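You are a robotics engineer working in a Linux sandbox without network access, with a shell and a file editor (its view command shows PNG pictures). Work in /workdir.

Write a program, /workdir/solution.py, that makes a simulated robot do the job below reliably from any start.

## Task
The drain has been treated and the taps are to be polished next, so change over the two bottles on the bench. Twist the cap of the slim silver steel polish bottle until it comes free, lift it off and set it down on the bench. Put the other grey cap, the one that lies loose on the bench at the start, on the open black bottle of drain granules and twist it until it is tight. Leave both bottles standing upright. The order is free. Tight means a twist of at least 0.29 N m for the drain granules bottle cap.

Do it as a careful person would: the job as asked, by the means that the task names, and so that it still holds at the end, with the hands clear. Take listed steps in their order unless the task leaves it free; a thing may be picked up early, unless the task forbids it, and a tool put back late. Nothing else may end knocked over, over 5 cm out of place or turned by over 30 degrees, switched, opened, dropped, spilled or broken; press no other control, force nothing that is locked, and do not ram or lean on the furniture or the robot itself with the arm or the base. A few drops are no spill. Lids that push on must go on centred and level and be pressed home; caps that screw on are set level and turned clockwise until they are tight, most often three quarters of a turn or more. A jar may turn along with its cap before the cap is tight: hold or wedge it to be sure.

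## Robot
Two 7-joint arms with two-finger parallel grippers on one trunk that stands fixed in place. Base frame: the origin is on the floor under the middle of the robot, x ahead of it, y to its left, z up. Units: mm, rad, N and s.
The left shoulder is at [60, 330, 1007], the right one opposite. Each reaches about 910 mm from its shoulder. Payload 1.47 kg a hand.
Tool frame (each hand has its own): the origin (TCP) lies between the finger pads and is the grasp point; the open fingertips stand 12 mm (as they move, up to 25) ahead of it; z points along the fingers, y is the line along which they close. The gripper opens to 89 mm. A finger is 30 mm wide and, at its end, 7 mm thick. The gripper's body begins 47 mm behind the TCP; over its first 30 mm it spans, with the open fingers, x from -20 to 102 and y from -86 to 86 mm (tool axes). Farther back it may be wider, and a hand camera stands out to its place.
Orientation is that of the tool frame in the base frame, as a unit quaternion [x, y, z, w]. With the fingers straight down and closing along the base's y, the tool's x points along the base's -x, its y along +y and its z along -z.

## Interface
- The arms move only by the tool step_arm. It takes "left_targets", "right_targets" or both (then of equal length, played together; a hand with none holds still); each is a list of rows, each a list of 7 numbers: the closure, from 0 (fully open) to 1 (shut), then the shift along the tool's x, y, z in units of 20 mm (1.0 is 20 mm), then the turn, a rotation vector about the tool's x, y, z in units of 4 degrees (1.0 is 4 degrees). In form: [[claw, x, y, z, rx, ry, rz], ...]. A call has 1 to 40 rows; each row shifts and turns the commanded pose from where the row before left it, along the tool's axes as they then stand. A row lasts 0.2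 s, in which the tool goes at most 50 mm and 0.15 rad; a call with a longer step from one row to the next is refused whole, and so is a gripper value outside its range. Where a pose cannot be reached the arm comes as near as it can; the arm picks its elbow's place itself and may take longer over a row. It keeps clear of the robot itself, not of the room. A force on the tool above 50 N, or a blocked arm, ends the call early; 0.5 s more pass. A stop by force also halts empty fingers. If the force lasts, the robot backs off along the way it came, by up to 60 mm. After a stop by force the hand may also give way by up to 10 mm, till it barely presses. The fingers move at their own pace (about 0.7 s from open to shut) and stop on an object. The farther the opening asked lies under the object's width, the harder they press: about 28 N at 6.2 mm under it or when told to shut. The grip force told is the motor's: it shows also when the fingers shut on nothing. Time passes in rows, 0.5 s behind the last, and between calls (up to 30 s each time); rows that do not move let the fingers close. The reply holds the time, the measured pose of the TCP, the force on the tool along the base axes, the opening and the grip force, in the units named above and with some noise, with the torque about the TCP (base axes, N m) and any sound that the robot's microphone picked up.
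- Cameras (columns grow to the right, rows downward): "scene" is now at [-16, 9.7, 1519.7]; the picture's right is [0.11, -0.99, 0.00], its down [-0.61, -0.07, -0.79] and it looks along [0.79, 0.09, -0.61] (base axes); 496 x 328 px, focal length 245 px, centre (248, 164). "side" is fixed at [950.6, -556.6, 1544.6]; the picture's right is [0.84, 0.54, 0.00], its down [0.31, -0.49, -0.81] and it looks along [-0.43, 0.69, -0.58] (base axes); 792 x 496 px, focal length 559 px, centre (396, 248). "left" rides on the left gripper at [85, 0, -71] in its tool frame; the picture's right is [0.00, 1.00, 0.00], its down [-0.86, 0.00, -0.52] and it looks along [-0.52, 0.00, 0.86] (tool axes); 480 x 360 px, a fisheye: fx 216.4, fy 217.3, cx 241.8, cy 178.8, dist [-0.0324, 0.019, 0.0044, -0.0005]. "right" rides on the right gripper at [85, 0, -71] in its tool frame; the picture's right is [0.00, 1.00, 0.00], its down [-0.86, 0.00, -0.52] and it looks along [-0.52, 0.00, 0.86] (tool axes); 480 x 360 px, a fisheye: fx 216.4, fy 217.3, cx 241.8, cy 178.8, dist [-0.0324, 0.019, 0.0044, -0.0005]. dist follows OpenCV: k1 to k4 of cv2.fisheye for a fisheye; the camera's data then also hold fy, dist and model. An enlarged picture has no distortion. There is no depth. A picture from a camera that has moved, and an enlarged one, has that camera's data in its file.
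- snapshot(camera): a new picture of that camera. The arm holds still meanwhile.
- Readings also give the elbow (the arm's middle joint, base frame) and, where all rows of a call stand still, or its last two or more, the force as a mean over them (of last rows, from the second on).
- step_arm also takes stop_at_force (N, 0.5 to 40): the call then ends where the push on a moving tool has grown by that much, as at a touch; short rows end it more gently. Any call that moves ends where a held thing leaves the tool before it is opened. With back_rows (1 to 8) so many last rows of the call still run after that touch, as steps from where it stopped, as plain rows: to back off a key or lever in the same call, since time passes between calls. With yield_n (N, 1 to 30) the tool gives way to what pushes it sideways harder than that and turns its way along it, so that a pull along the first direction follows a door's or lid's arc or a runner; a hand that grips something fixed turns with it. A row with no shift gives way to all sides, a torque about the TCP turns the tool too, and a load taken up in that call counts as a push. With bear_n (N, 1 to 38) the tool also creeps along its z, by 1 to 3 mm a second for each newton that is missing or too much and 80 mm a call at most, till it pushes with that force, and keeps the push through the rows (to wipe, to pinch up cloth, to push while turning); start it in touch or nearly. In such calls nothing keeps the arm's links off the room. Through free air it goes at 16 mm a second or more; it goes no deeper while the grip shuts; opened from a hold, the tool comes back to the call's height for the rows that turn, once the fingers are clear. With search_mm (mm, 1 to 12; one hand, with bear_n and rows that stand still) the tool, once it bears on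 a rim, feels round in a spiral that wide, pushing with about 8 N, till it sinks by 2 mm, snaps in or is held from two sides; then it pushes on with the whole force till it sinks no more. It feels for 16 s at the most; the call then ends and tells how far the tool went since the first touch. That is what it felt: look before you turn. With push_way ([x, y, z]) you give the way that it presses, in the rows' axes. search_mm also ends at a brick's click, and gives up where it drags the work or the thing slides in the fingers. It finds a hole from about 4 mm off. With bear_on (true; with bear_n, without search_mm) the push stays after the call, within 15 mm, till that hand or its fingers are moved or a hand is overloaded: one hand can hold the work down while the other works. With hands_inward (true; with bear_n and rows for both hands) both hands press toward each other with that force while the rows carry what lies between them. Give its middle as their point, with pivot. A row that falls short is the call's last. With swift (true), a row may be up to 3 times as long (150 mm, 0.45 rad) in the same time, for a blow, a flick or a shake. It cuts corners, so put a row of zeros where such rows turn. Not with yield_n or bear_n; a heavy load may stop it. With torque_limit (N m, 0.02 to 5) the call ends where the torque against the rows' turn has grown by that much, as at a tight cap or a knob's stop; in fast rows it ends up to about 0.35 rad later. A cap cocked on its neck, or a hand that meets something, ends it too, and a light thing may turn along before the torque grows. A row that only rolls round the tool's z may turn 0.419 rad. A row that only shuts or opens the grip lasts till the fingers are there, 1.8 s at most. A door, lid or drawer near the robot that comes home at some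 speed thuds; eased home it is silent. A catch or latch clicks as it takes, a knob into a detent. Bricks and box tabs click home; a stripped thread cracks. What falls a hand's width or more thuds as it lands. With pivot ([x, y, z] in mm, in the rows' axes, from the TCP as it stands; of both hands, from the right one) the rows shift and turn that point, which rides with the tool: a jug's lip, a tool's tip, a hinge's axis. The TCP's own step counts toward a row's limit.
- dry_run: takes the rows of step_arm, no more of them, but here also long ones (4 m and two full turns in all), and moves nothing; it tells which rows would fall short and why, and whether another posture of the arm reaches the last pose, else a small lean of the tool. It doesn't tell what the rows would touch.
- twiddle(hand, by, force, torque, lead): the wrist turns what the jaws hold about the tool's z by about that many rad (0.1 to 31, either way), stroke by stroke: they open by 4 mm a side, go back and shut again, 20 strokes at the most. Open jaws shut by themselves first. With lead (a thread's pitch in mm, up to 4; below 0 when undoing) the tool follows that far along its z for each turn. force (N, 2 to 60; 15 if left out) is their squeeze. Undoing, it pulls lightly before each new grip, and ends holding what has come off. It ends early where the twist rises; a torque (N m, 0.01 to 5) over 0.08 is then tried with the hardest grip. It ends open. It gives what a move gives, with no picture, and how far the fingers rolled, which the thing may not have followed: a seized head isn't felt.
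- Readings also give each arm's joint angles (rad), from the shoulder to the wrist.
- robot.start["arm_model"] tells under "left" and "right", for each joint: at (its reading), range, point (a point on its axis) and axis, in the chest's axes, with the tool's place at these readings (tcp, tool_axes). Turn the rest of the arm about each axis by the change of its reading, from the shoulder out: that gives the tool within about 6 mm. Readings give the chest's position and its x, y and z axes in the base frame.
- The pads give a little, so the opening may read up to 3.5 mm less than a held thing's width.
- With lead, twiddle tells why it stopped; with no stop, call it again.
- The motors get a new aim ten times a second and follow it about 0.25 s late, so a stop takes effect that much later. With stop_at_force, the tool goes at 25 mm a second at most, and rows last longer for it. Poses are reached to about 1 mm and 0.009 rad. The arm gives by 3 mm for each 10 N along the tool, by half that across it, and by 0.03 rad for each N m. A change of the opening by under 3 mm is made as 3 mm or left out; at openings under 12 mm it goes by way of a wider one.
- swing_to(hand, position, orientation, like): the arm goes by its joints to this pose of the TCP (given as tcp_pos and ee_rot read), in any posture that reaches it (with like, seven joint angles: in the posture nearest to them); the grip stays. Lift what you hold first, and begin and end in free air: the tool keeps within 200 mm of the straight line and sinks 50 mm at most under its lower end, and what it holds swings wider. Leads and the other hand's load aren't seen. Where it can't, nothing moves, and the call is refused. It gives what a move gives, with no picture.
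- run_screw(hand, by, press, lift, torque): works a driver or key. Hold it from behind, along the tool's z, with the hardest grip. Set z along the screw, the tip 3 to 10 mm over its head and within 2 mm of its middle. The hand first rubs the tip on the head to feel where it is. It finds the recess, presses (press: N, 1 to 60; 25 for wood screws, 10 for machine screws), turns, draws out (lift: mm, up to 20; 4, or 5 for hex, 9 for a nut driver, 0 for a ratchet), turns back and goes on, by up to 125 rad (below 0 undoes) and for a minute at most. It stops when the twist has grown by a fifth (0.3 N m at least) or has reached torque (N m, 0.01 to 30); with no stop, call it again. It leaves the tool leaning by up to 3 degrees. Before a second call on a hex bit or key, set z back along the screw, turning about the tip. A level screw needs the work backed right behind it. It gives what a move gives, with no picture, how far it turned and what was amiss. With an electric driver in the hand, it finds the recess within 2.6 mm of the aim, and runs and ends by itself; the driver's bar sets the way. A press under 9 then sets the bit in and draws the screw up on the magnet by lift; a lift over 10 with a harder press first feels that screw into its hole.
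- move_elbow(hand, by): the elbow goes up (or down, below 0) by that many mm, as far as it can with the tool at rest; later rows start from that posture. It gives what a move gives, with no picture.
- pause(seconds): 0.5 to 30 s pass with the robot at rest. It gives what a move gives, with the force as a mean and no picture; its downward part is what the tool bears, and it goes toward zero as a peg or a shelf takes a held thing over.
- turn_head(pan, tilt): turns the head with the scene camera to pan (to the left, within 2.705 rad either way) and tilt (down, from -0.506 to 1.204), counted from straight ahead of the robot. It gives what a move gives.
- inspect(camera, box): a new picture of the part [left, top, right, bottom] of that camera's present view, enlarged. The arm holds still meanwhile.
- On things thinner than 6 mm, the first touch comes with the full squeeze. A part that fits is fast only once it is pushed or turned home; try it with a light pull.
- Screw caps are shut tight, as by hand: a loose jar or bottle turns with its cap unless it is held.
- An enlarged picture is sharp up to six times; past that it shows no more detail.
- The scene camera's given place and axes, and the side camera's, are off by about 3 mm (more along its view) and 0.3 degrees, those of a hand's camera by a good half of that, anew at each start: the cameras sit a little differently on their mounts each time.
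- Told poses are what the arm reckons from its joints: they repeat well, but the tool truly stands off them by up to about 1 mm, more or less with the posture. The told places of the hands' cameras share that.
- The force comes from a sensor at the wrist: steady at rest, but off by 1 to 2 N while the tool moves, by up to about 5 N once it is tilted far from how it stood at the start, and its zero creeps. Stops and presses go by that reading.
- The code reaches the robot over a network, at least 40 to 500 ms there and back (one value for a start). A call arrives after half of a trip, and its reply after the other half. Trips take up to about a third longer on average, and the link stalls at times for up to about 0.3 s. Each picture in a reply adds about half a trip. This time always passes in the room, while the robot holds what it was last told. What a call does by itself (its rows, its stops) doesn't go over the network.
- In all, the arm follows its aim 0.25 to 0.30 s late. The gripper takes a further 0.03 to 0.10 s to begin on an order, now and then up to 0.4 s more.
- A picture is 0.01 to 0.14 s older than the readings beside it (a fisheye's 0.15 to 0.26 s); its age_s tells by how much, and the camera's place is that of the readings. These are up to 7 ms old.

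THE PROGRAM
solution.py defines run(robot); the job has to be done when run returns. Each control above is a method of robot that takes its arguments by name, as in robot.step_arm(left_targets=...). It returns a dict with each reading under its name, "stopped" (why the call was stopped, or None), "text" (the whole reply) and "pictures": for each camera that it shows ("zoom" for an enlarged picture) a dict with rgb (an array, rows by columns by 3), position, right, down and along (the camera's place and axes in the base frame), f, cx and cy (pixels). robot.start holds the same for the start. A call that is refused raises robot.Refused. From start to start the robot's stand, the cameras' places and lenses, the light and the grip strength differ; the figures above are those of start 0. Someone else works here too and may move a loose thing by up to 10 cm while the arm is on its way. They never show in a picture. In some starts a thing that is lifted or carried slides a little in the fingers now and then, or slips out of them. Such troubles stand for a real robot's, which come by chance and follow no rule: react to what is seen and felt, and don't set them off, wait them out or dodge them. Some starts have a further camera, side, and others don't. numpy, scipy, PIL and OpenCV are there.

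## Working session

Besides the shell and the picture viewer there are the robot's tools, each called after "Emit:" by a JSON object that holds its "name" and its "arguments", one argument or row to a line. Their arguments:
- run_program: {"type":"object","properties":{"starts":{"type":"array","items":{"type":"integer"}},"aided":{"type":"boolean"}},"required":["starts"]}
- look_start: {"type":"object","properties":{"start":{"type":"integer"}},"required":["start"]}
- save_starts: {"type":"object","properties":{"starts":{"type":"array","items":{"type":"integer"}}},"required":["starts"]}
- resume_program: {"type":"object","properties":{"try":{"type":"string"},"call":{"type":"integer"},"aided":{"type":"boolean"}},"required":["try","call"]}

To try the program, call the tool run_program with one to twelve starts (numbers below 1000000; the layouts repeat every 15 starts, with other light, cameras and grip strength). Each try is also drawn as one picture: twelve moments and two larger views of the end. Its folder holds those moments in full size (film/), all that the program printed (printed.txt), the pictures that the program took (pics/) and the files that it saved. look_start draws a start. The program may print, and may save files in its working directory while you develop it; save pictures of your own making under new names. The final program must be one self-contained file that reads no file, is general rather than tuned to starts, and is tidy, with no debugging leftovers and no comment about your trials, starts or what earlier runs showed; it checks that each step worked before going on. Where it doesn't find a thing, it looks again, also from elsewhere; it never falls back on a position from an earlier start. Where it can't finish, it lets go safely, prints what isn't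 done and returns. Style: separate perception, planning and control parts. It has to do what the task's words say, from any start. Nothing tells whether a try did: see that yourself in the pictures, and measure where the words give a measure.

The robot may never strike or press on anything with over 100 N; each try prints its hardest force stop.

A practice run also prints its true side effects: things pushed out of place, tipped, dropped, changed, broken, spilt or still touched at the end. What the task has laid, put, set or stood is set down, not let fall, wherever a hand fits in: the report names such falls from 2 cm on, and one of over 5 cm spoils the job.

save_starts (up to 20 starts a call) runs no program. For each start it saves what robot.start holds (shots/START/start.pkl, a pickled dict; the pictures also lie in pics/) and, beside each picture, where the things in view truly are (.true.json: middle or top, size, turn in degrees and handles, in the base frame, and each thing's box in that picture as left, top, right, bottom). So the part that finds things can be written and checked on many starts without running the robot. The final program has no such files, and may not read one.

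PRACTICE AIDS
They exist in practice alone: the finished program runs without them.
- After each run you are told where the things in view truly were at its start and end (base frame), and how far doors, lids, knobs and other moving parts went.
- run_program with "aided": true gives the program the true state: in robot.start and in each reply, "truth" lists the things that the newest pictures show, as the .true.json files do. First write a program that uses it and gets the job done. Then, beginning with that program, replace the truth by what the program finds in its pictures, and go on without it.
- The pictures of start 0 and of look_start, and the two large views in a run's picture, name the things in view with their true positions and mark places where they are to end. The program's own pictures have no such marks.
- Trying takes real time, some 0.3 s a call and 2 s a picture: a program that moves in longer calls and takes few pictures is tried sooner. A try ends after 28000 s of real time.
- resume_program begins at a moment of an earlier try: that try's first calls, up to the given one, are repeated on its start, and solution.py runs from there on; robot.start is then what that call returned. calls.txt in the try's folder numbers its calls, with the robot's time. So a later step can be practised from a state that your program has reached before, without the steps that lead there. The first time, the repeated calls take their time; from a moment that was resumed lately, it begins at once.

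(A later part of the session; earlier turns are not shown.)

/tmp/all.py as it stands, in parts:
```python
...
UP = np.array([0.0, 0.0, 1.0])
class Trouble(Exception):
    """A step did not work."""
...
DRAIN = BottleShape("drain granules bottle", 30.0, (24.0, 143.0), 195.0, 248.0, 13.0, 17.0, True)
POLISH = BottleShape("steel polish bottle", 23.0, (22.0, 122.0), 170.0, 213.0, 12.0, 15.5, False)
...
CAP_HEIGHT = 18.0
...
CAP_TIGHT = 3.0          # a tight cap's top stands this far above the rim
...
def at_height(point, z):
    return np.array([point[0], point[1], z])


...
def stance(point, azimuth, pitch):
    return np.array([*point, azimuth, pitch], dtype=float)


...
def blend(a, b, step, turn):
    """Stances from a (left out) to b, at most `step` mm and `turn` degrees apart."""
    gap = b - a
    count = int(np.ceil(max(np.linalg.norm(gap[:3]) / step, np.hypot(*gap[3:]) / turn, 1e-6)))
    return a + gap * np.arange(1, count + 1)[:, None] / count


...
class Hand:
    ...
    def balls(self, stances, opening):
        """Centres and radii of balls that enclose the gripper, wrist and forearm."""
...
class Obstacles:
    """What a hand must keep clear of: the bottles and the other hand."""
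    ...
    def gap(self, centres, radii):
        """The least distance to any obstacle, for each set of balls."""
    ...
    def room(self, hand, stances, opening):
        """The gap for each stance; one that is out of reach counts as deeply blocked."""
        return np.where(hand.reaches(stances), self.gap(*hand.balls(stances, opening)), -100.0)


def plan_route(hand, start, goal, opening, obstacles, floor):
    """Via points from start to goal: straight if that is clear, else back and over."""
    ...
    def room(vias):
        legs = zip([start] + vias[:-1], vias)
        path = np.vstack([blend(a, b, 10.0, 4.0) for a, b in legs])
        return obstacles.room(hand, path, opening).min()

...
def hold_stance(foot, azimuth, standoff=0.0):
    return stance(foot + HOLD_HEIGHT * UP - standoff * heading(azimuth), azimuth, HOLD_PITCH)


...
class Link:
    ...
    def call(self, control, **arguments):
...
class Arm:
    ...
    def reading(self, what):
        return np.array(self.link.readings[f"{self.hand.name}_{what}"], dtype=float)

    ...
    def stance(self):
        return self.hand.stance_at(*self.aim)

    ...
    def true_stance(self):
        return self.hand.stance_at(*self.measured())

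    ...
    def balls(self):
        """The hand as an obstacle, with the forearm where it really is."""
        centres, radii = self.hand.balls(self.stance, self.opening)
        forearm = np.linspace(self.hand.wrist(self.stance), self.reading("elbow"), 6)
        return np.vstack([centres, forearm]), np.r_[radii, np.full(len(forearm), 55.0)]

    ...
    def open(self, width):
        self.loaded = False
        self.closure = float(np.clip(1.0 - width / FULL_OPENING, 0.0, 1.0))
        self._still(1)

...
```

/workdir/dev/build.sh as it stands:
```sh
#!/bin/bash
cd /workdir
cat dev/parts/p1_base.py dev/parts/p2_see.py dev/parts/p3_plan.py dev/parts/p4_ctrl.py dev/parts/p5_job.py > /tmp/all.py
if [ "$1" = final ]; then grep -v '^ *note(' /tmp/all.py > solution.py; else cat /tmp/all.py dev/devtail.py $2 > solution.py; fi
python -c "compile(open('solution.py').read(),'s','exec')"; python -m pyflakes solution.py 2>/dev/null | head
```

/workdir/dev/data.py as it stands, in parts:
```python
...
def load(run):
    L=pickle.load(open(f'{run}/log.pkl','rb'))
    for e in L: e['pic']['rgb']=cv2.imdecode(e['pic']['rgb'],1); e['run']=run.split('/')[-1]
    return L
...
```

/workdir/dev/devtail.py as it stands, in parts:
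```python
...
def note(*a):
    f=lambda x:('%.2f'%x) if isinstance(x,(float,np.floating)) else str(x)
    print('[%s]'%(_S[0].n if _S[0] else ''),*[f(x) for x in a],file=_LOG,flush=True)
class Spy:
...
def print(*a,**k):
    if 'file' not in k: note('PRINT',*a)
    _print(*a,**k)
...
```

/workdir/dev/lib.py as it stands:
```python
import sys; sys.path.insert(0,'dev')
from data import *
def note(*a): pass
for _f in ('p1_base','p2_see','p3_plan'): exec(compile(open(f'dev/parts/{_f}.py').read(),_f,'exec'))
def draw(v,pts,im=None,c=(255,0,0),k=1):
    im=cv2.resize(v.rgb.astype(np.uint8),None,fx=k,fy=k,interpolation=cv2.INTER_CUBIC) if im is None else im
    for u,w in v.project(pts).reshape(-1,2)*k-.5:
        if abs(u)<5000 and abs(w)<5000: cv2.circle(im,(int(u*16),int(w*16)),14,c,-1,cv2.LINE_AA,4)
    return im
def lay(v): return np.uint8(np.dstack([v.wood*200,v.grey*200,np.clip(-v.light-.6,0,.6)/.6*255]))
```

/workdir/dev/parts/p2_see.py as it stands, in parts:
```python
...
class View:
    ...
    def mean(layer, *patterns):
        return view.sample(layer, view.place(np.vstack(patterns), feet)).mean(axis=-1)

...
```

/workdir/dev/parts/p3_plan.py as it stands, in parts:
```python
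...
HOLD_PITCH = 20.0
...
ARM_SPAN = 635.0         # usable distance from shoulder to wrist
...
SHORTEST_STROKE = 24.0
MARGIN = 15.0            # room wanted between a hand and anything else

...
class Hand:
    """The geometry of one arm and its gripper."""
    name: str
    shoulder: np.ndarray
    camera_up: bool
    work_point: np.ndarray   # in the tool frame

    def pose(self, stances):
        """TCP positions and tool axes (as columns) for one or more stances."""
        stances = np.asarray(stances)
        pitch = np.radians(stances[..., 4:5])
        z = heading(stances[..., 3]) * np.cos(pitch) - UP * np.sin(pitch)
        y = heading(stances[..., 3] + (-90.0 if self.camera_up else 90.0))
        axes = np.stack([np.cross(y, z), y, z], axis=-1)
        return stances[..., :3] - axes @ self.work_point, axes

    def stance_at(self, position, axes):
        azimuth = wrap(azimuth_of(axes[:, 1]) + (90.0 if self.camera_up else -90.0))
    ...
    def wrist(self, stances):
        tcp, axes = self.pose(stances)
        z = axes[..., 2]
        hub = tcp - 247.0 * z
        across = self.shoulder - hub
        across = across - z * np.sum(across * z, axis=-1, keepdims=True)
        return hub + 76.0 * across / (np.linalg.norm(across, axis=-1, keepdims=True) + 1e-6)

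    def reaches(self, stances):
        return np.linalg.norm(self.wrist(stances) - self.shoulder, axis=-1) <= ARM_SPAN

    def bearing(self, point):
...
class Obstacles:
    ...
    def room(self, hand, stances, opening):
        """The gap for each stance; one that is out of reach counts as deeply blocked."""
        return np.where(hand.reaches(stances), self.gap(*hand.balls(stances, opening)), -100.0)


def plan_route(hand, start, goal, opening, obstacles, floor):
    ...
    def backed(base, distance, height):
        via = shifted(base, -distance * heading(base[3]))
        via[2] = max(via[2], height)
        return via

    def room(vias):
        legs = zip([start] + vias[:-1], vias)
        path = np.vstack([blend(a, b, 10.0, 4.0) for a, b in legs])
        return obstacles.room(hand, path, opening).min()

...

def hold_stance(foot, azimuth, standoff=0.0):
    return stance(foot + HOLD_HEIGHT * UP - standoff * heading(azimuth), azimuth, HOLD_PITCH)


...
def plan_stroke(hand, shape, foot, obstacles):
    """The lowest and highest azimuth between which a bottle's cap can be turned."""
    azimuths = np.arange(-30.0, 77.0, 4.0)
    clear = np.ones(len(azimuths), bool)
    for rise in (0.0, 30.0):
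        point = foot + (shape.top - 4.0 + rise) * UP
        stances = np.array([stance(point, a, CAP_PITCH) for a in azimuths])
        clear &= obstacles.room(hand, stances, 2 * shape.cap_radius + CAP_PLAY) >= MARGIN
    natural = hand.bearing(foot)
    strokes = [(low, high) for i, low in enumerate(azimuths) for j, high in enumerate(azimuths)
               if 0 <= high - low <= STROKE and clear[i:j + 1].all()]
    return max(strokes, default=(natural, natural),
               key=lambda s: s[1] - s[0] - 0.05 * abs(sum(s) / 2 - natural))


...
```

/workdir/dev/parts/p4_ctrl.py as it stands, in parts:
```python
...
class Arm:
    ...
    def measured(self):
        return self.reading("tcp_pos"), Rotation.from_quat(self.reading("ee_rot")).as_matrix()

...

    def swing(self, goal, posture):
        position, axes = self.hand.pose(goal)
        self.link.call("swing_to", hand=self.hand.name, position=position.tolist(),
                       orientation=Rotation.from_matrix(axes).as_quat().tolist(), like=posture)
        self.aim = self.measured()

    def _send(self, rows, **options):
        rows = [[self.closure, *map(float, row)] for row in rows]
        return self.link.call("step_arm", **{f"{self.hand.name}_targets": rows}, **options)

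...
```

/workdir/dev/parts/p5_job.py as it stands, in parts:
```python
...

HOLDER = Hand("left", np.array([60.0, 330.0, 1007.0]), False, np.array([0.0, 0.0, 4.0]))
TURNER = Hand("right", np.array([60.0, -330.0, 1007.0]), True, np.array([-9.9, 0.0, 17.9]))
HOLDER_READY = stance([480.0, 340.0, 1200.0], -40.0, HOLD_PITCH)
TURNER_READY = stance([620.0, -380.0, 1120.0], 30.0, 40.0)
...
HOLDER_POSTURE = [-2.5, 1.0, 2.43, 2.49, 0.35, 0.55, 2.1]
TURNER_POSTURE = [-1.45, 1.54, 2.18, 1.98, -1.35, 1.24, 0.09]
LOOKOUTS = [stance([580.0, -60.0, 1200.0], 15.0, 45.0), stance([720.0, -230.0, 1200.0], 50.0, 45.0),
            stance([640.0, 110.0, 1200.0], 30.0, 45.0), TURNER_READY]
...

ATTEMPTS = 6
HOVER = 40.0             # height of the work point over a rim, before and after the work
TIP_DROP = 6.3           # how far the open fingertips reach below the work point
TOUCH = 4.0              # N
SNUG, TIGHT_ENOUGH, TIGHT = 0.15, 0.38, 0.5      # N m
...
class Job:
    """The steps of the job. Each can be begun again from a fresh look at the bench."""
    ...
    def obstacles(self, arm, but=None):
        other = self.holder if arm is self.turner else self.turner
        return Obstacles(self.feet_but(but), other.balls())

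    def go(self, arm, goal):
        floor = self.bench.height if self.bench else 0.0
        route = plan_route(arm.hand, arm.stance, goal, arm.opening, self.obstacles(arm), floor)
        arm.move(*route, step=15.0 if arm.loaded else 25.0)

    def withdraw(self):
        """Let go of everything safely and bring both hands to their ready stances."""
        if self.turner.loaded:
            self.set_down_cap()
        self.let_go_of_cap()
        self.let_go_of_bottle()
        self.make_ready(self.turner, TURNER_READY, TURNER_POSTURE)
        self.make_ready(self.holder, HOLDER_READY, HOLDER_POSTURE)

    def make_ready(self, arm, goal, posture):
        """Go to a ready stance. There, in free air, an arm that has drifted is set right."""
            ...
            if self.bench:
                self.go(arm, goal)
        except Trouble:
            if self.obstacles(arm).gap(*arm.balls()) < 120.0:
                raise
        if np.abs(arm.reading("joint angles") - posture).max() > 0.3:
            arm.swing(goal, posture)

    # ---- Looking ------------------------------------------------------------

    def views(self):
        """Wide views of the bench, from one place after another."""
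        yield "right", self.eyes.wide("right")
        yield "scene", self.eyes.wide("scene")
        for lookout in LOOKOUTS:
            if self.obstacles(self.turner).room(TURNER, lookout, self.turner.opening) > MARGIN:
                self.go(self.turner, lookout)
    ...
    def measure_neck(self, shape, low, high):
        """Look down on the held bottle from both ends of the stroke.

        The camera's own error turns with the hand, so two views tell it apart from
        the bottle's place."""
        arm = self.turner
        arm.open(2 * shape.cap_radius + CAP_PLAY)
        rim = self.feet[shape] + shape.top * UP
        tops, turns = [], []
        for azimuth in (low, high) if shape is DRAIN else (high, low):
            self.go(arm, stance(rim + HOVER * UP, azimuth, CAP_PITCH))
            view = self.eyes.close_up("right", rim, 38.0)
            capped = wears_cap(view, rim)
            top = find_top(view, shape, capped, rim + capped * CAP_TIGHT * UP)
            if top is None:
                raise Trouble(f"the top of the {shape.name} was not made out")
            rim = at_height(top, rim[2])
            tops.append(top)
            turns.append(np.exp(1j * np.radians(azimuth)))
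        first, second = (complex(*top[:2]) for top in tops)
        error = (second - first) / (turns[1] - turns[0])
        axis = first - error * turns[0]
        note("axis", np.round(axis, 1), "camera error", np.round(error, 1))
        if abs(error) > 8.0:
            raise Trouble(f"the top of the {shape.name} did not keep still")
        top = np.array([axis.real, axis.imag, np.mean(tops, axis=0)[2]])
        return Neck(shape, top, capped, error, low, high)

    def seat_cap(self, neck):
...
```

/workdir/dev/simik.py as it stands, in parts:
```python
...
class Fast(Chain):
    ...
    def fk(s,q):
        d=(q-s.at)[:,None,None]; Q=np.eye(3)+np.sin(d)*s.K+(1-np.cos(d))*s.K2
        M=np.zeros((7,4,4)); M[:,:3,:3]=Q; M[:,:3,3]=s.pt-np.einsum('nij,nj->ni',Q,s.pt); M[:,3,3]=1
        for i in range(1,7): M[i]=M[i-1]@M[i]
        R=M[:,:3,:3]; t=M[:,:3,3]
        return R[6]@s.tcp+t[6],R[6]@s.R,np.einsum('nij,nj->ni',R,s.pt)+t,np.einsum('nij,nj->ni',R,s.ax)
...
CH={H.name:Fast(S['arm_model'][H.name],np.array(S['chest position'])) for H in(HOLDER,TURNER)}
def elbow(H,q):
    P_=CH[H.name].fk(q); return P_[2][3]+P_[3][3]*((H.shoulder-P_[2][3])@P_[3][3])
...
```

View /workdir/runs/018_start2/film.png

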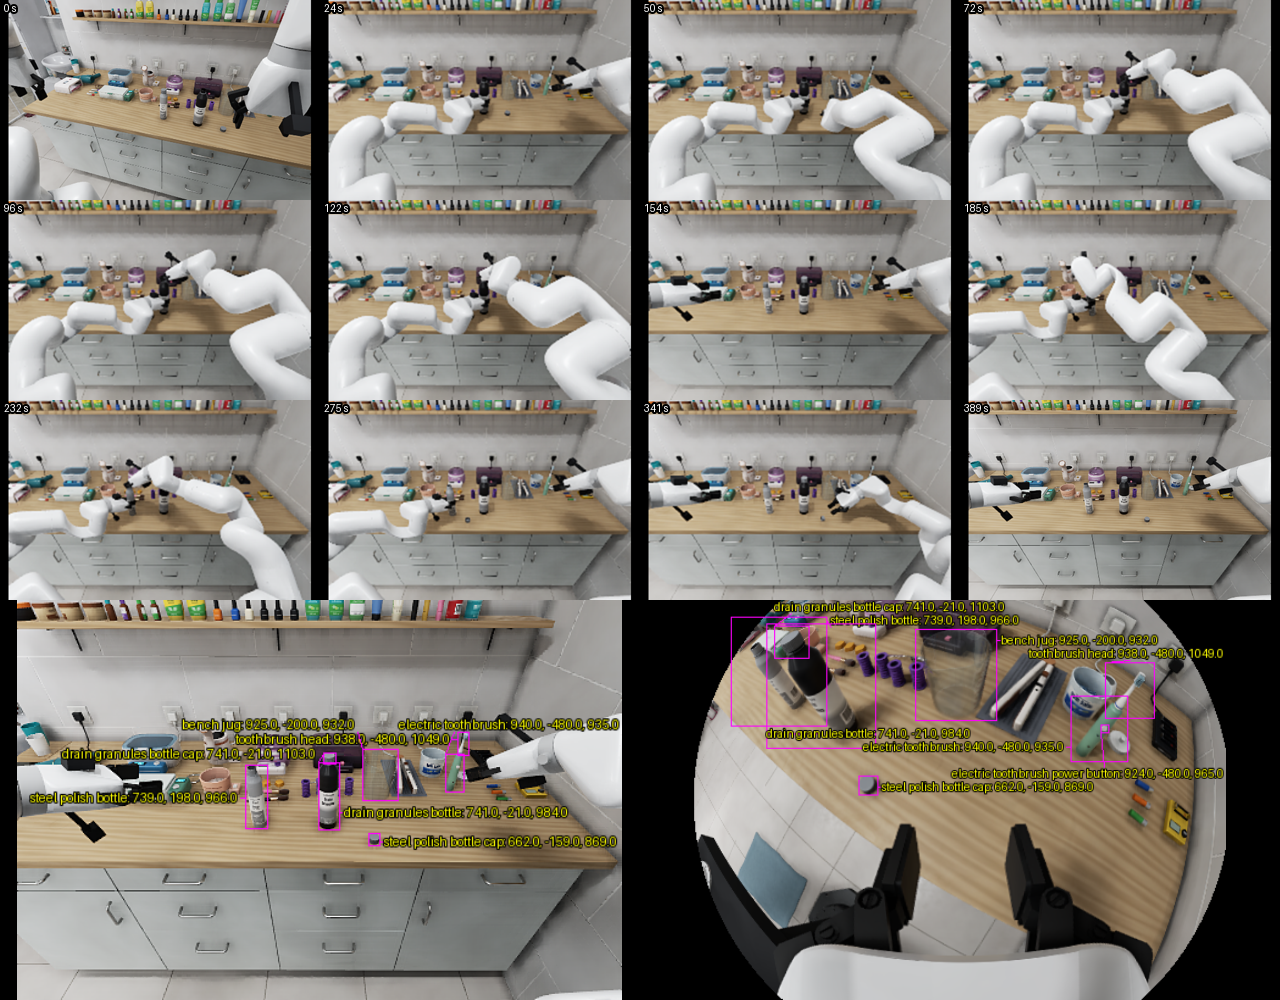

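```bash
cd /workdir; cat runs/018_start2/joints.txt | cut -c1-200 | sed -n '1,100p' | awk 'NR%3==1'; sed -n 144,154p runs/018_start2/calls.txt; cat > dev/t19.py <<'EOF'
exec(open('dev/simik.py').read())
pl=np.array([714.6,183.5,861.]); O=Obstacles({POLISH:pl,DRAIN:np.array([745.7,-28,861])},HOLDER.balls(hold_stance(pl,-40),44))
a=stance([720.3,179.8,1114],66,35); g=stance([690.3,89.8,895],33.7,35)
r=plan_route(TURNER,a,g,31,O,861); print(r)
path=np.vstack([blend(x,y,10,4) for x,y in zip([a]+r[:-1],r)])
O2=Obstacles({POLISH:np.array([720,179,861.]),DRAIN:np.array([741,-21,861])},O.balls)
for s in path: print(s.round(),O2.room(TURNER,s,31).round(),O2.gap(s[None,:3],np.array([17.])).round())
EOF
python dev/t19.py
```

```text
[1] swing_to [613.2, -384.2, 1138.8] [-0.237, -0.169, -0.026, 2.033, 0.864, 0.789, -1.264] | [338.8, 617.7, 1219.0] [-0.604, -0.136, -0.171, 1.45, -0.024, 1.826, 2.363]
[14] step_arm [613.6, -383.8, 1138.9] [-0.237, -0.169, -0.024, 2.032, 0.862, 0.787, -1.264] | [735.1, -15.1, 964.3] [-0.309, 1.038, 1.175, 1.737, 0.456, -0.475, 1.824]
[26] step_arm [668.3, -183.8, 941.0] [-2.232, -0.358, 2.525, 1.941, 2.405, 0.065, -2.196] | [734.6, -15.2, 964.9] [-0.312, 1.047, 1.182, 1.74, 0.445, -0.482, 1.82]
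[45] step_arm [734.7, -28.5, 1125.8] [-2.283, -0.513, 2.384, 1.386, 1.278, 0.867, -1.279] | [734.6, -15.2, 964.9] [-0.312, 1.044, 1.18, 1.74, 0.449, -0.48, 1.82]
[53] step_arm [729.9, -18.9, 1123.1] [-1.7, -0.935, 1.719, 1.466, 0.798, 0.555, 0.148] | [734.2, -15.3, 964.7] [-0.318, 1.054, 1.189, 1.744, 0.436, -0.485, 1.82]
[62] step_arm [733.0, -26.0, 1122.2] [-2.335, -0.49, 2.475, 1.396, 1.234, 0.836, -1.285] | [734.3, -15.3, 964.7] [-0.312, 1.04, 1.178, 1.74, 0.454, -0.476, 1.82]
[71] step_arm [729.5, -22.8, 1123.5] [-1.988, -0.483, 2.281, 1.574, 0.93, 0.356, -0.653] | [734.1, -15.1, 965.0] [-0.319, 1.056, 1.192, 1.744, 0.436, -0.485, 1.822]
[91] step_arm [613.5, -383.8, 1138.9] [-0.258, -0.169, -0.005, 2.033, 0.866, 0.787, -1.264] | [479.1, 345.9, 1196.1] [-2.471, 1.004, 2.403, 2.494, 0.353, 0.531, 2.093]
[105] step_arm [613.4, -383.7, 1139.0] [-0.258, -0.169, -0.005, 2.033, 0.866, 0.787, -1.264] | [712.0, 185.1, 967.2] [-0.986, 1.082, 1.433, 2.101, 0.428, -0.297, 1.634]
[122] step_arm [716.6, 171.7, 1087.6] [0.323, 0.855, 0.494, 0.934, 0.274, 0.614, -0.81] | [711.8, 185.2, 967.2] [-0.984, 1.07, 1.428, 2.1, 0.435, -0.293, 1.637]
[129] step_arm [711.9, 176.7, 1087.0] [1.082, 0.881, -0.672, 0.974, -0.058, 0.571, 0.7] | [712.0, 185.0, 967.2] [-0.986, 1.08, 1.431, 2.101, 0.428, -0.297, 1.632]
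[135] step_arm [711.2, 176.1, 1088.1] [1.073, 0.873, -0.653, 0.976, -0.084, 0.576, 0.716] | [712.2, 184.3, 966.9] [-0.983, 1.07, 1.428, 2.098, 0.435, -0.293, 1.635]
[141] step_arm [710.7, 176.6, 1088.3] [1.065, 0.871, -0.634, 0.965, -0.113, 0.586, 0.728] | [712.5, 183.8, 967.6] [-0.979, 1.066, 1.428, 2.096, 0.436, -0.291, 1.635]
[148] step_arm [683.8, 80.6, 913.3] [0.555, 0.668, 0.115, 1.758, 0.4, -0.262, -0.414] | [712.4, 183.9, 967.7] [-0.979, 1.066, 1.428, 2.096, 0.438, -0.291, 1.635]
[171] step_arm [611.7, -384.7, 1136.3] [-1.864, 0.824, 1.936, 2.087, -0.489, 0.607, -0.353] | [732.1, 203.7, 967.2] [-0.977, 1.073, 1.396, 2.023, 0.433, -0.215, 1.62]
[182] step_arm [612.2, 47.0, 944.7] [0.449, 0.403, 0.216, 2.124, 0.244, -0.358, -0.272] | [478.1, 342.3, 1201.3] [-2.524, 0.965, 2.456, 2.482, 0.417, 0.552, 2.075]
[194] step_arm [652.0, -116.0, 906.6] [0.042, 0.916, 0.885, 1.159, -1.094, 1.672, -0.904] | [478.0, 342.3, 1201.3] [-2.524, 0.965, 2.456, 2.482, 0.417, 0.552, 2.075]
[200] step_arm [605.2, -151.1, 950.1] [-0.456, 0.218, 0.892, 2.471, 0.394, -0.483, -0.435] | [478.1, 342.2, 1201.3] [-2.524, 0.967, 2.456, 2.482, 0.417, 0.552, 2.075]
[221] step_arm [661.4, -147.8, 907.6] [-0.007, 0.901, 0.867, 1.175, -1.082, 1.66, -0.904] | [478.0, 342.3, 1201.3] [-2.522, 0.967, 2.456, 2.482, 0.417, 0.552, 2.075]
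[227] step_arm [612.0, -180.6, 950.4] [-0.51, 0.208, 0.883, 2.482, 0.367, -0.48, -0.407] | [478.1, 342.3, 1201.3] [-2.524, 0.967, 2.456, 2.482, 0.415, 0.552, 2.077]
[239] swing_to [613.4, -383.8, 1139.2] [-1.812, 0.885, 1.934, 2.054, -0.597, 0.67, -0.278] | [478.1, 342.2, 1201.3] [-2.522, 0.967, 2.456, 2.482, 0.415, 0.552, 2.077]
144 242.6 s step_arm
145 245.5 s step_arm
146 246.9 s step_arm
147 247.7 s step_arm
148 251.6 s step_arm
149 252.4 s step_arm
150 253.2 s step_arm
151 254.0 s step_arm
152 258.1 s step_arm
153 259.1 s step_arm
154 260.5 s step_arm
[array([690.3,  89.8, 895. ,  33.7,  35. ])]
[ 719.  176. 1105.   65.   35.] 19.0 7.0
[ 718.  172. 1096.   63.   35.] 9.0 -2.0
[ 717.  169. 1087.   62.   35.] 1.0 -11.0
[ 715.  165. 1078.   61.   35.] -4.0 -20.0
[ 714.  161. 1068.   59.   35.] -5.0 -16.0
[ 713.  157. 1059.   58.   35.] -7.0 -12.0
[ 712.  154. 1050.   57.   35.] -5.0 -11.0
[ 710.  150. 1041.   55.   35.] -2.0 -9.0
[ 709.  146. 1032.   54.   35.] -5.0 -5.0
[ 708.  142. 1023.   53.   35.] -3.0 -1.0
[ 707.  139. 1014.   51.   35.] 0.0 3.0
[ 705.  135. 1004.   50.   35.] 4.0 7.0
[704. 131. 995.  49.  35.] 7.0 7.0
[703. 127. 986.  47.  35.] 7.0 4.0
[702. 124. 977.  46.  35.] 6.0 5.0
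[700. 120. 968.  44.  35.] 5.0 8.0
[699. 116. 959.  43.  35.] 6.0 13.0
[698. 112. 950.  42.  35.] 9.0 18.0
[697. 109. 941.  40.  35.] 14.0 24.0
[695. 105. 932.  39.  35.] 18.0 31.0
[694. 101. 922.  38.  35.] 24.0 38.0
[693.  97. 913.  36.  35.] 31.0 46.0
[692.  94. 904.  35.  35.] 37.0 50.0
[690.  90. 895.  34.  35.] 37.0 54.0
```

```bash
cd /workdir; grep -B1 swing runs/018_start2/joints.txt | cut -c1-110; cat > dev/t20.py <<'EOF'
exec(open('dev/simik.py').read())
def swing(H,q0,q1):
    c=CH[H.name]; P=np.array([c.fk(q)[0] for q in np.linspace(q0,q1,30)]); a,b=P[0],P[-1]; d=b-a
    t=np.clip((P-a)@d/(d@d+1e-9),0,1); return np.linalg.norm(P-a-t[:,None]*d,axis=1).max().round(),(min(a[2],b[2])-P[:,2].min()).round()
for n in range(0,20):
    s=pickle.load(open(f'shots/{n}/start.pkl','rb'))
    print(n,s['right_tcp_pos'],s['right_joint angles'],swing(TURNER,np.array(s['right_joint angles']),np.array(TURNER_POSTURE)),s['left_tcp_pos'],swing(HOLDER,np.array(s['left_joint angles']),np.array(HOLDER_POSTURE)))
print(swing(TURNER,np.array([-0.237, -0.169, -0.026, 2.033, 0.864, 0.789, -1.264]),np.array(TURNER_POSTURE)))
print(swing(TURNER,np.array([-1.864, 0.824, 1.936, 2.087, -0.489, 0.607, -0.353]),np.array(TURNER_POSTURE)))
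EOF
python dev/t20.py
```

```text
[1] swing_to [613.2, -384.2, 1138.8] [-0.237, -0.169, -0.026, 2.033, 0.864, 0.789, -1.264] | [338.8, 617.7, 12
[2] swing_to [613.5, -383.7, 1138.9] [-0.237, -0.168, -0.024, 2.032, 0.864, 0.787, -1.264] | [476.6, 342.9, 12
--
[89] step_arm [614.1, -384.1, 1139.4] [-0.953, -0.204, 0.616, 2.012, 1.009, 0.89, -1.339] | [646.7, 59.6, 963.
[90] swing_to [613.7, -384.0, 1138.6] [-0.257, -0.168, -0.007, 2.033, 0.866, 0.787, -1.264] | [646.6, 59.4, 96
--
[171] step_arm [611.7, -384.7, 1136.3] [-1.864, 0.824, 1.936, 2.087, -0.489, 0.607, -0.353] | [732.1, 203.7, 9
[178] swing_to [613.3, -383.3, 1139.2] [-1.855, 0.812, 1.936, 2.07, -0.485, 0.625, -0.351] | [644.2, 276.7, 96
--
[231] step_arm [613.2, -385.0, 1139.3] [-1.817, 0.89, 1.934, 2.059, -0.602, 0.661, -0.281] | [478.1, 342.1, 12
[232] swing_to [613.3, -383.6, 1139.3] [-1.817, 0.887, 1.936, 2.061, -0.602, 0.658, -0.279] | [478.1, 342.2, 1
[239] swing_to [613.4, -383.8, 1139.2] [-1.812, 0.885, 1.934, 2.054, -0.597, 0.67, -0.278] | [478.1, 342.2, 12
0 [364.4, -142.8, 1218.6] [1.1, -0.309, -0.403, 1.587, -0.124, 1.84, -2.461] (np.float64(370.0), np.float64(313.0)) [348.3, 179.6, 1269.1] (np.float64(343.0), np.float64(292.0))
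1 [378.8, -99.7, 1218.9] [0.663, -0.159, -0.031, 1.477, -0.005, 1.824, -2.51] (np.float64(330.0), np.float64(280.0)) [338.4, 196.0, 1275.6] (np.float64(333.0), np.float64(283.0))
2 [292.4, -131.4, 1283.4] [0.843, -0.307, -0.089, 1.393, -0.031, 2.053, -2.4] (np.float64(339.0), np.float64(262.0)) [338.7, 617.8, 1219.0] (np.float64(295.0), np.float64(277.0))
3 [366.7, -137.3, 1218.9] [1.051, -0.286, -0.368, 1.573, -0.105, 1.836, -2.473] (np.float64(367.0), np.float64(311.0)) [265.0, 540.3, 1263.3] (np.float64(286.0), np.float64(261.0))
4 [308.7, -86.1, 1261.9] [0.686, -0.223, 0.068, 1.395, 0.017, 1.969, -2.381] (np.float64(322.0), np.float64(253.0)) [295.1, 122.9, 1312.1] (np.float64(285.0), np.float64(213.0))
5 [302.1, -107.9, 1264.9] [0.681, -0.278, 0.044, 1.435, 0.012, 1.984, -2.414] (np.float64(323.0), np.float64(254.0)) [273.1, 166.7, 1294.1] (np.float64(320.0), np.float64(258.0))
6 [289.7, -137.1, 1277.1] [0.841, -0.339, -0.093, 1.442, -0.033, 2.037, -2.402] (np.float64(339.0), np.float64(264.0)) [336.2, 200.8, 1218.9] (np.float64(344.0), np.float64(318.0))
7 [359.8, -155.4, 1219.1] [1.182, -0.363, -0.459, 1.616, -0.164, 1.85, -2.435] (np.float64(374.0), np.float64(315.0)) [287.7, 141.2, 1311.8] (np.float64(301.0), np.float64(231.0))
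8 [293.5, -128.5, 1314.8] [0.677, -0.204, 0.024, 1.178, 0.007, 2.164, -2.435] (np.float64(314.0), np.float64(242.0)) [264.5, 540.9, 1277.3] (np.float64(282.0), np.float64(259.0))
9 [290.1, -136.3, 1315.6] [0.752, -0.223, -0.038, 1.192, -0.007, 2.171, -2.429] (np.float64(322.0), np.float64(248.0)) [333.8, 205.0, 1269.9] (np.float64(339.0), np.float64(290.0))
10 [373.7, -116.5, 1219.1] [0.834, -0.211, -0.19, 1.522, -0.04, 1.826, -2.506] (np.float64(349.0), np.float64(297.0)) [300.6, 112.7, 1302.4] (np.float64(288.0), np.float64(217.0))
11 [298.3, -116.8, 1279.0] [0.707, -0.271, 0.016, 1.379, 0.005, 2.033, -2.416] (np.float64(325.0), np.float64(253.0)) [342.9, 189.9, 1218.9] (np.float64(348.0), np.float64(322.0))
12 [310.1, -80.6, 1257.1] [0.681, -0.216, 0.08, 1.405, 0.019, 1.953, -2.375] (np.float64(321.0), np.float64(253.0)) [348.4, 178.4, 1219.2] (np.float64(329.0), np.float64(305.0))
13 [291.9, -133.2, 1272.0] [0.834, -0.339, -0.084, 1.461, -0.031, 2.018, -2.398] (np.float64(339.0), np.float64(265.0)) [300.2, 112.0, 1289.4] (np.float64(298.0), np.float64(232.0))
14 [288.1, -139.3, 1271.7] [0.873, -0.36, -0.112, 1.477, -0.042, 2.025, -2.391] (np.float64(342.0), np.float64(267.0)) [338.2, 617.6, 1218.9] (np.float64(286.0), np.float64(266.0))
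15 [304.7, -100.6, 1259.4] [0.679, -0.271, 0.054, 1.449, 0.016, 1.963, -2.403] (np.float64(323.0), np.float64(254.0)) [339.7, 194.2, 1269.7] (np.float64(334.0), np.float64(286.0))
16 [307.8, -89.4, 1254.6] [0.677, -0.248, 0.068, 1.443, 0.019, 1.946, -2.389] (np.float64(322.0), np.float64(255.0)) [337.0, 199.9, 1273.9] (np.float64(344.0), np.float64(291.0))
17 [356.8, -160.8, 1256.9] [1.262, -0.312, -0.522, 1.438, -0.168, 1.97, -2.445] (np.float64(383.0), np.float64(311.0)) [263.9, 541.1, 1265.5] (np.float64(287.0), np.float64(266.0))
18 [378.8, -99.8, 1219.1] [0.665, -0.161, -0.033, 1.477, -0.005, 1.826, -2.51] (np.float64(331.0), np.float64(280.0)) [286.2, 143.3, 1309.5] (np.float64(300.0), np.float64(231.0))
19 [297.4, -118.7, 1269.6] [0.784, -0.3, -0.038, 1.438, -0.012, 2.004, -2.4] (np.float64(334.0), np.float64(261.0)) [337.9, 619.0, 1218.3] (np.float64(286.0), np.float64(267.0))
(np.float64(379.0), np.float64(316.0))
(np.float64(41.0), np.float64(0.0))
```

```bash
cd /workdir; cat > dev/x1.py <<'EOF'
def run(robot):
    np.set_printoptions(precision=2)
    S=Spy(robot); J=Job(S); r=J.turner
    def show(t): print(t,r.reading('joint angles'),r.reading('elbow'),r.true_stance.round(),[l for l in J.link.readings['text'].split('\n') if ':' not in l[:22]][:3])
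    for like in ([-1.73,1.06,1.96,2.03,-0.84,0.78,-0.13],[-1.61,1.29,2.04,2.0,-1.11,0.98,0.01],TURNER_POSTURE):
        r.swing(TURNER_READY,like); show('swing')
    for by in(-60,-60,-60):
        rep=J.link.call('move_elbow',hand='right',by=by); show('elbow')
    print(rep['text'])
    r.swing(TURNER_READY,TURNER_POSTURE); show('swing'); print(J.link.readings['text'])
EOF
dev/build.sh x dev/x1.py
```

```text
(no output)
```

Emit:
{"name": "run_program", "arguments": {
  "starts": [2],
  "aided": true
}}

```text
start 2: the program ran to its end; ended at 10 s after 7 calls; force stops 0; side effects: none; picture: runs/019_start2/film.png
truly, at the start (base frame, mm): steel polish bottle middle [740.0, 200.0, 966.0], turned -90.0 degrees; drain granules bottle middle [740.0, -20.0, 984.0], turned -90.0 degrees
truly, at the end (base frame, mm): steel polish bottle middle [740.0, 200.0, 966.0], turned -90.0 degrees; drain granules bottle middle [740.0, -20.0, 984.0], turned -90.0 degrees; toothbrush head middle [938.0, -480.0, 1049.0], turned -90.0 degrees; drain granules bottle cap middle [720.0, -170.0, 869.0], turned -90.0 degrees; electric toothbrush power button middle [924.0, -480.0, 965.0], slid to -0.0 (shut 0.0, open 3.0); electric toothbrush middle [940.0, -480.0, 935.0], turned -90.0 degrees; bench jug middle [925.0, -200.0, 932.0], turned 0.0 degrees
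truly, parts that move: electric toothbrush power button slides from 0 (shut) to 3 (open) mm: -0 at the start, -0 to -0 on the way, -0 at the end
swing [-1.73  1.04  1.96  2.03 -0.83  0.77 -0.14] [  69.  -577.9 1172. ] [ 620. -380. 1120.   30.   40.] []
swing [-1.74  1.03  1.95  2.03 -0.81  0.76 -0.15] [  68. -575. 1175.] [ 620. -381. 1120.   30.   40.] []
swing [-1.75  1.01  1.95  2.04 -0.79  0.75 -0.16] [  67.1 -572.9 1177.9] [ 620. -381. 1120.   30.   40.] []
elbow [-1.63  1.24  2.02  2.01 -1.06  0.94 -0.02] [  91.  -602.  1124.1] [ 620. -380. 1120.   30.   40.] []
elbow [-1.49  1.47  2.13  1.98 -1.29  1.16  0.07] [ 126.1 -615.  1063.8] [ 620. -380. 1120.   30.   40.] []
elbow [-1.33  1.69  2.29  1.98 -1.49  1.41  0.11] [ 169.  -606.9 1006.8] [ 620. -380. 1121.   30.   40.] []
time: 8.7
left_tcp_pos: [338.7, 617.9, 1219.0]
left_ee_rot: [-0.001, 1.0, 0.0, 0.0]
left_wrist_force: [0.1, 0.1, 0.0]
left_wrist_torque: [-0.02, 0.03, 0.0]
left_opening: 88.7
left_gripper_force: 0.0
left_joint angles: [-0.604, -0.136, -0.171, 1.45, -0.024, 1.826, 2.363]
left_elbow: [64.1, 344.1, 1303.8]
right_tcp_pos: [613.2, -383.3, 1139.8]
right_ee_rot: [0.876, 0.235, 0.408, -0.109]
right_wrist_force: [0.2, 0.0, -0.2]
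right_wrist_torque: [0.04, 0.02, 0.02]
right_opening: 88.7
right_gripper_force: 0.0
right_joint angles: [-1.33, 1.689, 2.292, 1.976, -1.489, 1.412, 0.113]
right_elbow: [169.0, -606.9, 1006.8]
chest position: [0.0, 0.1, 1007.0]
chest axes: [[1.0, 0.0001, 0.0], [-0.0001, 1.0, 0.0], [0.0, 0.0, 1.0]]
head pan, tilt: [0.253, 0.592]
swing [-1.48  1.49  2.15  1.98 -1.31  1.19  0.08] [ 130.1 -615.1 1059.1] [ 620. -381. 1120.   30.   40.] []
time: 9.8
left_tcp_pos: [338.8, 617.7, 1219.0]
left_ee_rot: [0.0, 1.0, 0.0, 0.0]
left_wrist_force: [0.1, -0.1, 0.0]
left_wrist_torque: [0.01, 0.01, -0.01]
left_opening: 88.7
left_gripper_force: 0.0
left_joint angles: [-0.604, -0.136, -0.171, 1.45, -0.024, 1.826, 2.363]
left_elbow: [64.1, 344.1, 1303.8]
right_tcp_pos: [613.5, -384.2, 1139.2]
right_ee_rot: [0.876, 0.235, 0.408, -0.108]
right_wrist_force: [-0.1, 0.0, 0.0]
right_wrist_torque: [0.03, 0.0, 0.01]
right_opening: 88.7
right_gripper_force: 0.0
right_joint angles: [-1.482, 1.492, 2.145, 1.984, -1.311, 1.187, 0.08]
right_elbow: [130.1, -615.1, 1059.1]
chest position: [0.0, 0.1, 1007.0]
chest axes: [[1.0, 0.0, 0.0], [0.0, 1.0, 0.0], [0.0, 0.0, 1.0]]
head pan, tilt: [0.253, 0.592]
```

```bash
cd /workdir; python - <<'EOF'
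p='dev/parts/p3_plan.py'; s=open(p).read()
s=s.replace('''    def reaches(self, stances):
        return np.linalg.norm(self.wrist(stances) - self.shoulder, axis=-1) <= ARM_SPAN
''','''    def stretch(self, stances):
        return np.linalg.norm(self.wrist(stances) - self.shoulder, axis=-1)
''')
s=s.replace('''        return np.where(hand.reaches(stances), self.gap(*hand.balls(stances, opening)), -100.0)
''','''        gaps = self.gap(*hand.balls(stances, opening))
        return np.where(hand.stretch(stances) <= ARM_SPAN, gaps, -100.0)
''')
a=s.index('    def room(vias):'); b=s.index('def hold_stance')
s=s[:a]+'''    def gaps(path):
        """The room for the hand, and for a cap in it."""
        return np.minimum(obstacles.gap(*hand.balls(path, opening)),
                          obstacles.gap(path[:, None, :3], np.array([LOAD_RADIUS])))

    def room(vias):
        path = np.vstack([blend(a, b, 10.0, 4.0) for a, b in zip([start] + vias[:-1], vias)])
        return gaps(path).min() if hand.stretch(path).max() <= span else -100.0

    def length(vias):
        return np.linalg.norm(np.diff([start] + vias, axis=0)[:, :3], axis=1).sum()

    ends = np.array([start, goal])
    span = max(ARM_SPAN, hand.stretch(ends).max()) + 5.0
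    wanted = min(MARGIN + 10.0, gaps(ends).min() - 1.0)
    higher = max(start[2], goal[2])
    routes = [[goal]]
    for height in (higher, max(higher, floor + 300.0), max(higher, floor + 360.0)):
        for leave in (0.0, 50.0, 110.0):
            for arrive in (0.0, 50.0, 110.0):
                routes.append([backed(start, leave, 0.0), backed(start, leave, height),
                               backed(goal, arrive, height), backed(goal, arrive, 0.0), goal])
    routes.sort(key=length)
    best = max(routes, key=lambda vias: min(room(vias), wanted))
    note("route", hand.name, len(best), room(best), wanted)
    if room(best) < min(0.0, wanted):
        raise Trouble(f"no clear way for the {hand.name} hand")
    return best


'''+s[b:]
s=s.replace('''MARGIN = 15.0  ''','''HOVER = 40.0             # height of the work point over a rim, before and after the work
LOAD_RADIUS = 19.0
MARGIN = 15.0  ''')
s=s.replace('''    for rise in (0.0, 30.0):
        point = foot + (shape.top - 4.0 + rise) * UP
''','''    for rise in (CAP_TIGHT - CAP_HEIGHT / 2, HOVER):
        point = foot + (shape.top + rise) * UP
''')
s=s.replace('''    work_point: np.ndarray   # in the tool frame
''','''    work_point: np.ndarray   # in the tool frame
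    ready: np.ndarray        # the stance between steps, clear of the bench
    posture: np.ndarray      # the joint angles there
    elbow_height: float      # low and out, so that the work stays far from the joints' ends
''')
open(p,'w').write(s)

p='dev/parts/p4_ctrl.py'; s=open(p).read()
a=s.index('    def swing(self'); b=s.index('    def _send')
s=s[:a]+'''    def take_posture(self):
        """Swing to the ready stance by the joints, which undoes any drift of the elbow."""
        hand = self.hand
        position, axes = hand.pose(hand.ready)
        self.link.call("swing_to", hand=hand.name, position=position.tolist(),
                       orientation=Rotation.from_matrix(axes).as_quat().tolist(),
                       like=hand.posture.tolist())
        lift = hand.elbow_height - self.reading("elbow")[2]
        if abs(lift) > 30.0 and np.abs(self.reading("joint angles") - hand.posture).max() < 0.6:
            self.link.call("move_elbow", hand=hand.name, by=float(lift))
        self.aim = self.measured()

'''+s[b:]
open(p,'w').write(s)

p='dev/parts/p5_job.py'; s=open(p).read()
a=s.index('HOLDER = Hand'); b=s.index('LOOKOUTS')
s=s[:a]+'''HOLDER = Hand("left", shoulder=np.array([60.0, 330.0, 1007.0]), camera_up=False,
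              work_point=np.array([0.0, 0.0, 1.0]),
              ready=stance([480.0, 340.0, 1200.0], -40.0, HOLD_PITCH),
              posture=np.array([-2.5, 1.0, 2.43, 2.49, 0.35, 0.55, 2.1]), elbow_height=1200.0)
TURNER = Hand("right", shoulder=np.array([60.0, -330.0, 1007.0]), camera_up=True,
              work_point=np.array([-9.9, 0.0, 17.9]),
              ready=stance([620.0, -380.0, 1120.0], 30.0, 40.0),
              posture=np.array([-1.73, 1.06, 1.96, 2.03, -0.84, 0.78, -0.13]), elbow_height=1045.0)
'''+s[b:]
s=s.replace("HOVER = 40.0             # height of the work point over a rim, before and after the work\n","")
a=s.index('        self.make_ready(self.turner'); b=s.index('    # ---- Looking')
s=s[:a]+'''        for arm in (self.turner, self.holder):
            try:
                if self.bench:
                    self.go(arm, arm.hand.ready)
            except Trouble:
                if self.obstacles(arm).gap(*arm.balls()) < 120.0:
                    raise
            arm.take_posture()

'''+s[b:]
s=s.replace("TURNER_READY","TURNER.ready")
s=s.replace('''        top = np.array([axis.real, axis.imag, np.mean(tops, axis=0)[2]])
''','''        top = np.array([axis.real, axis.imag, np.mean(tops, axis=0)[2]])
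        self.feet[shape] = at_height(top, self.bench.height)
''')
open(p,'w').write(s)
EOF
dev/build.sh; sed -i 's/ATTEMPTS/ATTEMPTS/; s/HOLDER_READY/HOLDER.ready/' dev/t17.py; python dev/t19.py | head -20
```

```text
[array([ 720.3,  179.8, 1114. ,   66. ,   35. ]), array([ 720.3,  179.8, 1114. ,   66. ,   35. ]), array([ 690.3,   89.8, 1114. ,   33.7,   35. ]), array([690.3,  89.8, 895. ,  33.7,  35. ]), array([690.3,  89.8, 895. ,  33.7,  35. ])]
[ 720.  180. 1114.   66.   35.] -100.0 16.0
[ 720.  180. 1114.   66.   35.] -100.0 16.0
[ 717.  171. 1114.   63.   35.] 28.0 16.0
[ 714.  162. 1114.   60.   35.] 28.0 16.0
[ 711.  153. 1114.   56.   35.] 30.0 18.0
[ 708.  144. 1114.   53.   35.] 32.0 21.0
[ 705.  135. 1114.   50.   35.] 36.0 27.0
[ 702.  126. 1114.   47.   35.] 41.0 34.0
[ 699.  117. 1114.   43.   35.] 47.0 41.0
[ 696.  108. 1114.   40.   35.] 54.0 49.0
[ 693.   99. 1114.   37.   35.] 60.0 58.0
[ 690.   90. 1114.   34.   35.] 61.0 66.0
[ 690.   90. 1104.   34.   35.] 56.0 63.0
[ 690.   90. 1094.   34.   35.] 52.0 61.0
[ 690.   90. 1084.   34.   35.] 49.0 60.0
[ 690.   90. 1074.   34.   35.] 48.0 59.0
[ 690.   90. 1064.   34.   35.] 48.0 56.0
[ 690.   90. 1054.   34.   35.] 44.0 54.0
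[ 690.   90. 1044.   34.   35.] 40.0 54.0
```

Emit:
{"name": "run_program", "arguments": {
  "starts": [0,1,3],
  "aided": true
}}

```text
start 0: the program ran to its end; ended at 537 s after 292 calls; force stops 0; side effects: none; picture: runs/020_start0/film.png
truly, at the start (base frame, mm): steel polish bottle middle [790.0, 200.0, 966.0], turned -90.0 degrees; drain granules bottle middle [790.0, -20.0, 984.0], turned -90.0 degrees
truly, at the end (base frame, mm): steel polish bottle middle [791.0, 201.0, 966.0], turned -88.0 degrees; drain granules bottle middle [793.0, -18.0, 984.0], turned -88.0 degrees; toothbrush head middle [988.0, -480.0, 1049.0], turned -90.0 degrees; drain granules bottle cap middle [793.0, -18.0, 1103.0], turned 81.0 degrees; electric toothbrush power button middle [974.0, -480.0, 965.0], slid to -0.0 (shut 0.0, open 3.0); electric toothbrush middle [990.0, -480.0, 935.0], turned -90.0 degrees
truly, parts that move: electric toothbrush power button slides from 0 (shut) to 3 (open) mm: -0 at the start, -0 to -0 on the way, -0 at the end; bench third top drawer slides from 0 (shut) to 400 (open) mm: 0 at the start, 0 to 0 on the way, 0 at the end; brush washer switch slides from 0 (shut) to 18 (open) mm: 0 at the start, 0 to 0 on the way, 0 at the end; wax warmer dial turns from 0 (shut) to 180 (open) degrees: 0 at the start, 0 to 0 on the way, 0 at the end; roller heater switch slides from 0 (shut) to 18 (open) mm: 0 at the start, 0 to 0 on the way, 0 at the end; straightener arm turns from 0 (shut) to 9 (open) degrees: 9 at the start, 9 to 9 on the way, 9 at the end; bench right top drawer slides from 0 (shut) to 400 (open) mm: 0 at the start, 0 to 0 on the way, 0 at the end; hair straightener heat slider slides from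 0 (shut) to 24 (open) mm: 0 at the start, 0 to 0 on the way, 0 at the end
Setback: what the right hand held has slipped out of it.
Done: capping the drain granules bottle.
Done: uncapping the steel polish bottle.
Done: leaving both bottles upright in their places.

start 1: the program ran to its end; ended at 313 s after 187 calls; force stops 0; side effects: none; picture: runs/020_start1/film.png
truly, at the start (base frame, mm): steel polish bottle middle [690.0, 200.0, 966.0], turned -90.0 degrees; drain granules bottle middle [690.0, -20.0, 984.0], turned -90.0 degrees; steel polish bottle cap middle [690.0, 200.0, 1067.0], turned -90.0 degrees
truly, at the end (base frame, mm): steel polish bottle middle [688.0, 197.0, 967.0], turned -89.0 degrees; drain granules bottle middle [692.0, -19.0, 984.0], turned -89.0 degrees; toothbrush head middle [888.0, -480.0, 1049.0], turned -90.0 degrees; electric toothbrush power button middle [874.0, -480.0, 965.0], slid to -0.0 (shut 0.0, open 3.0); electric toothbrush middle [890.0, -480.0, 935.0], turned -90.0 degrees; drain granules bottle cap middle [692.0, -19.0, 1103.0], turned 39.0 degrees; bench jug middle [875.0, -200.0, 932.0], turned 0.0 degrees; rechargeable battery middle [819.0, -650.0, 867.0], turned -94.0 degrees; steel polish bottle cap middle [660.0, 119.0, 869.0], turned 171.0 degrees; straightener arm middle [963.0, -304.0, 878.0], turned to 9.0 degrees (shut 0.0, open 9.0)
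truly, parts that move: straightener arm turns from 0 (shut) to 9 (open) degrees: 9 at the start, 9 to 9 on the way, 9 at the end; electric toothbrush power button slides from 0 (shut) to 3 (open) mm: -0 at the start, -0 to -0 on the way, -0 at the end; bench third top drawer slides from 0 (shut) to 400 (open) mm: 0 at the start, 0 to 0 on the way, 0 at the end; wax warmer dial turns from 0 (shut) to 180 (open) degrees: 0 at the start, 0 to 0 on the way, 0 at the end; roller heater switch slides from 0 (shut) to 18 (open) mm: 0 at the start, 0 to 0 on the way, 0 at the end; brush washer switch slides from 0 (shut) to 18 (open) mm: 0 at the start, 0 to 0 on the way, 0 at the end; brush washer pad turns from 0 (shut) to 360 (open) degrees: 0 at the start, 0 to 0 on the way, 0 at the end; bench second top drawer slides from 0 (shut) to 400 (open) mm: 0 at the start, 0 to 0 on the way, 0 at the end
Done: capping the drain granules bottle.
Done: uncapping the steel polish bottle.
Done: leaving both bottles upright in their places.

start 3: the program ran to its end; ended at 689 s after 467 calls; force stops 0; side effects: drain granules/cap tipped; picture: runs/020_start3/film.png
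truly, at the start (base frame, mm): steel polish bottle middle [790.0, 200.0, 966.0], turned -90.0 degrees; drain granules bottle middle [790.0, -20.0, 984.0], turned -90.0 degrees
truly, at the end (base frame, mm): steel polish bottle middle [787.0, 198.0, 966.0], turned -85.0 degrees; drain granules bottle middle [789.0, -23.0, 984.0], turned -90.0 degrees; steel polish bottle cap middle [708.0, -320.0, 869.0], turned -143.0 degrees; toothbrush head middle [988.0, -480.0, 1049.0], turned -90.0 degrees; electric toothbrush power button middle [974.0, -480.0, 965.0], slid to -0.0 (shut 0.0, open 3.0); electric toothbrush middle [990.0, -480.0, 935.0], turned -90.0 degrees
truly, parts that move: electric toothbrush power button slides from 0 (shut) to 3 (open) mm: -0 at the start, -0 to -0 on the way, -0 at the end; bench third top drawer slides from 0 (shut) to 400 (open) mm: 0 at the start, 0 to 0 on the way, 0 at the end; roller heater switch slides from 0 (shut) to 18 (open) mm: 0 at the start, 0 to 0 on the way, 0 at the end; straightener arm turns from 0 (shut) to 9 (open) degrees: 9 at the start, 9 to 9 on the way, 9 at the end; bench right top drawer slides from 0 (shut) to 400 (open) mm: 0 at the start, 0 to 0 on the way, 0 at the end; brush washer pad turns from 0 (shut) to 360 (open) degrees: 0 at the start, 0 to 0 on the way, 0 at the end; bench second top drawer slides from 0 (shut) to 400 (open) mm: 0 at the start, 0 to 0 on the way, 0 at the end; ultraviolet steriliser box start button slides from 0 (shut) to 3 (open) mm: -0 at the start, -0 to -0 on the way, -0 at the end
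Setback: what the right hand held has slipped out of it.
Setback: what the right hand held has slipped out of it.
Setback: the cap cannot be reached.
Setback: the cap cannot be reached.
Setback: the cap cannot be reached.
Setback: the cap cannot be reached.
Setback: what the right hand held has slipped out of it.
Setback: what the right hand held has slipped out of it.
Setback: what the right hand held has slipped out of it.
Not done: capping the drain granules bottle: the cap cannot be reached.
Done: uncapping the steel polish bottle.
Done: leaving both bottles upright in their places.
```

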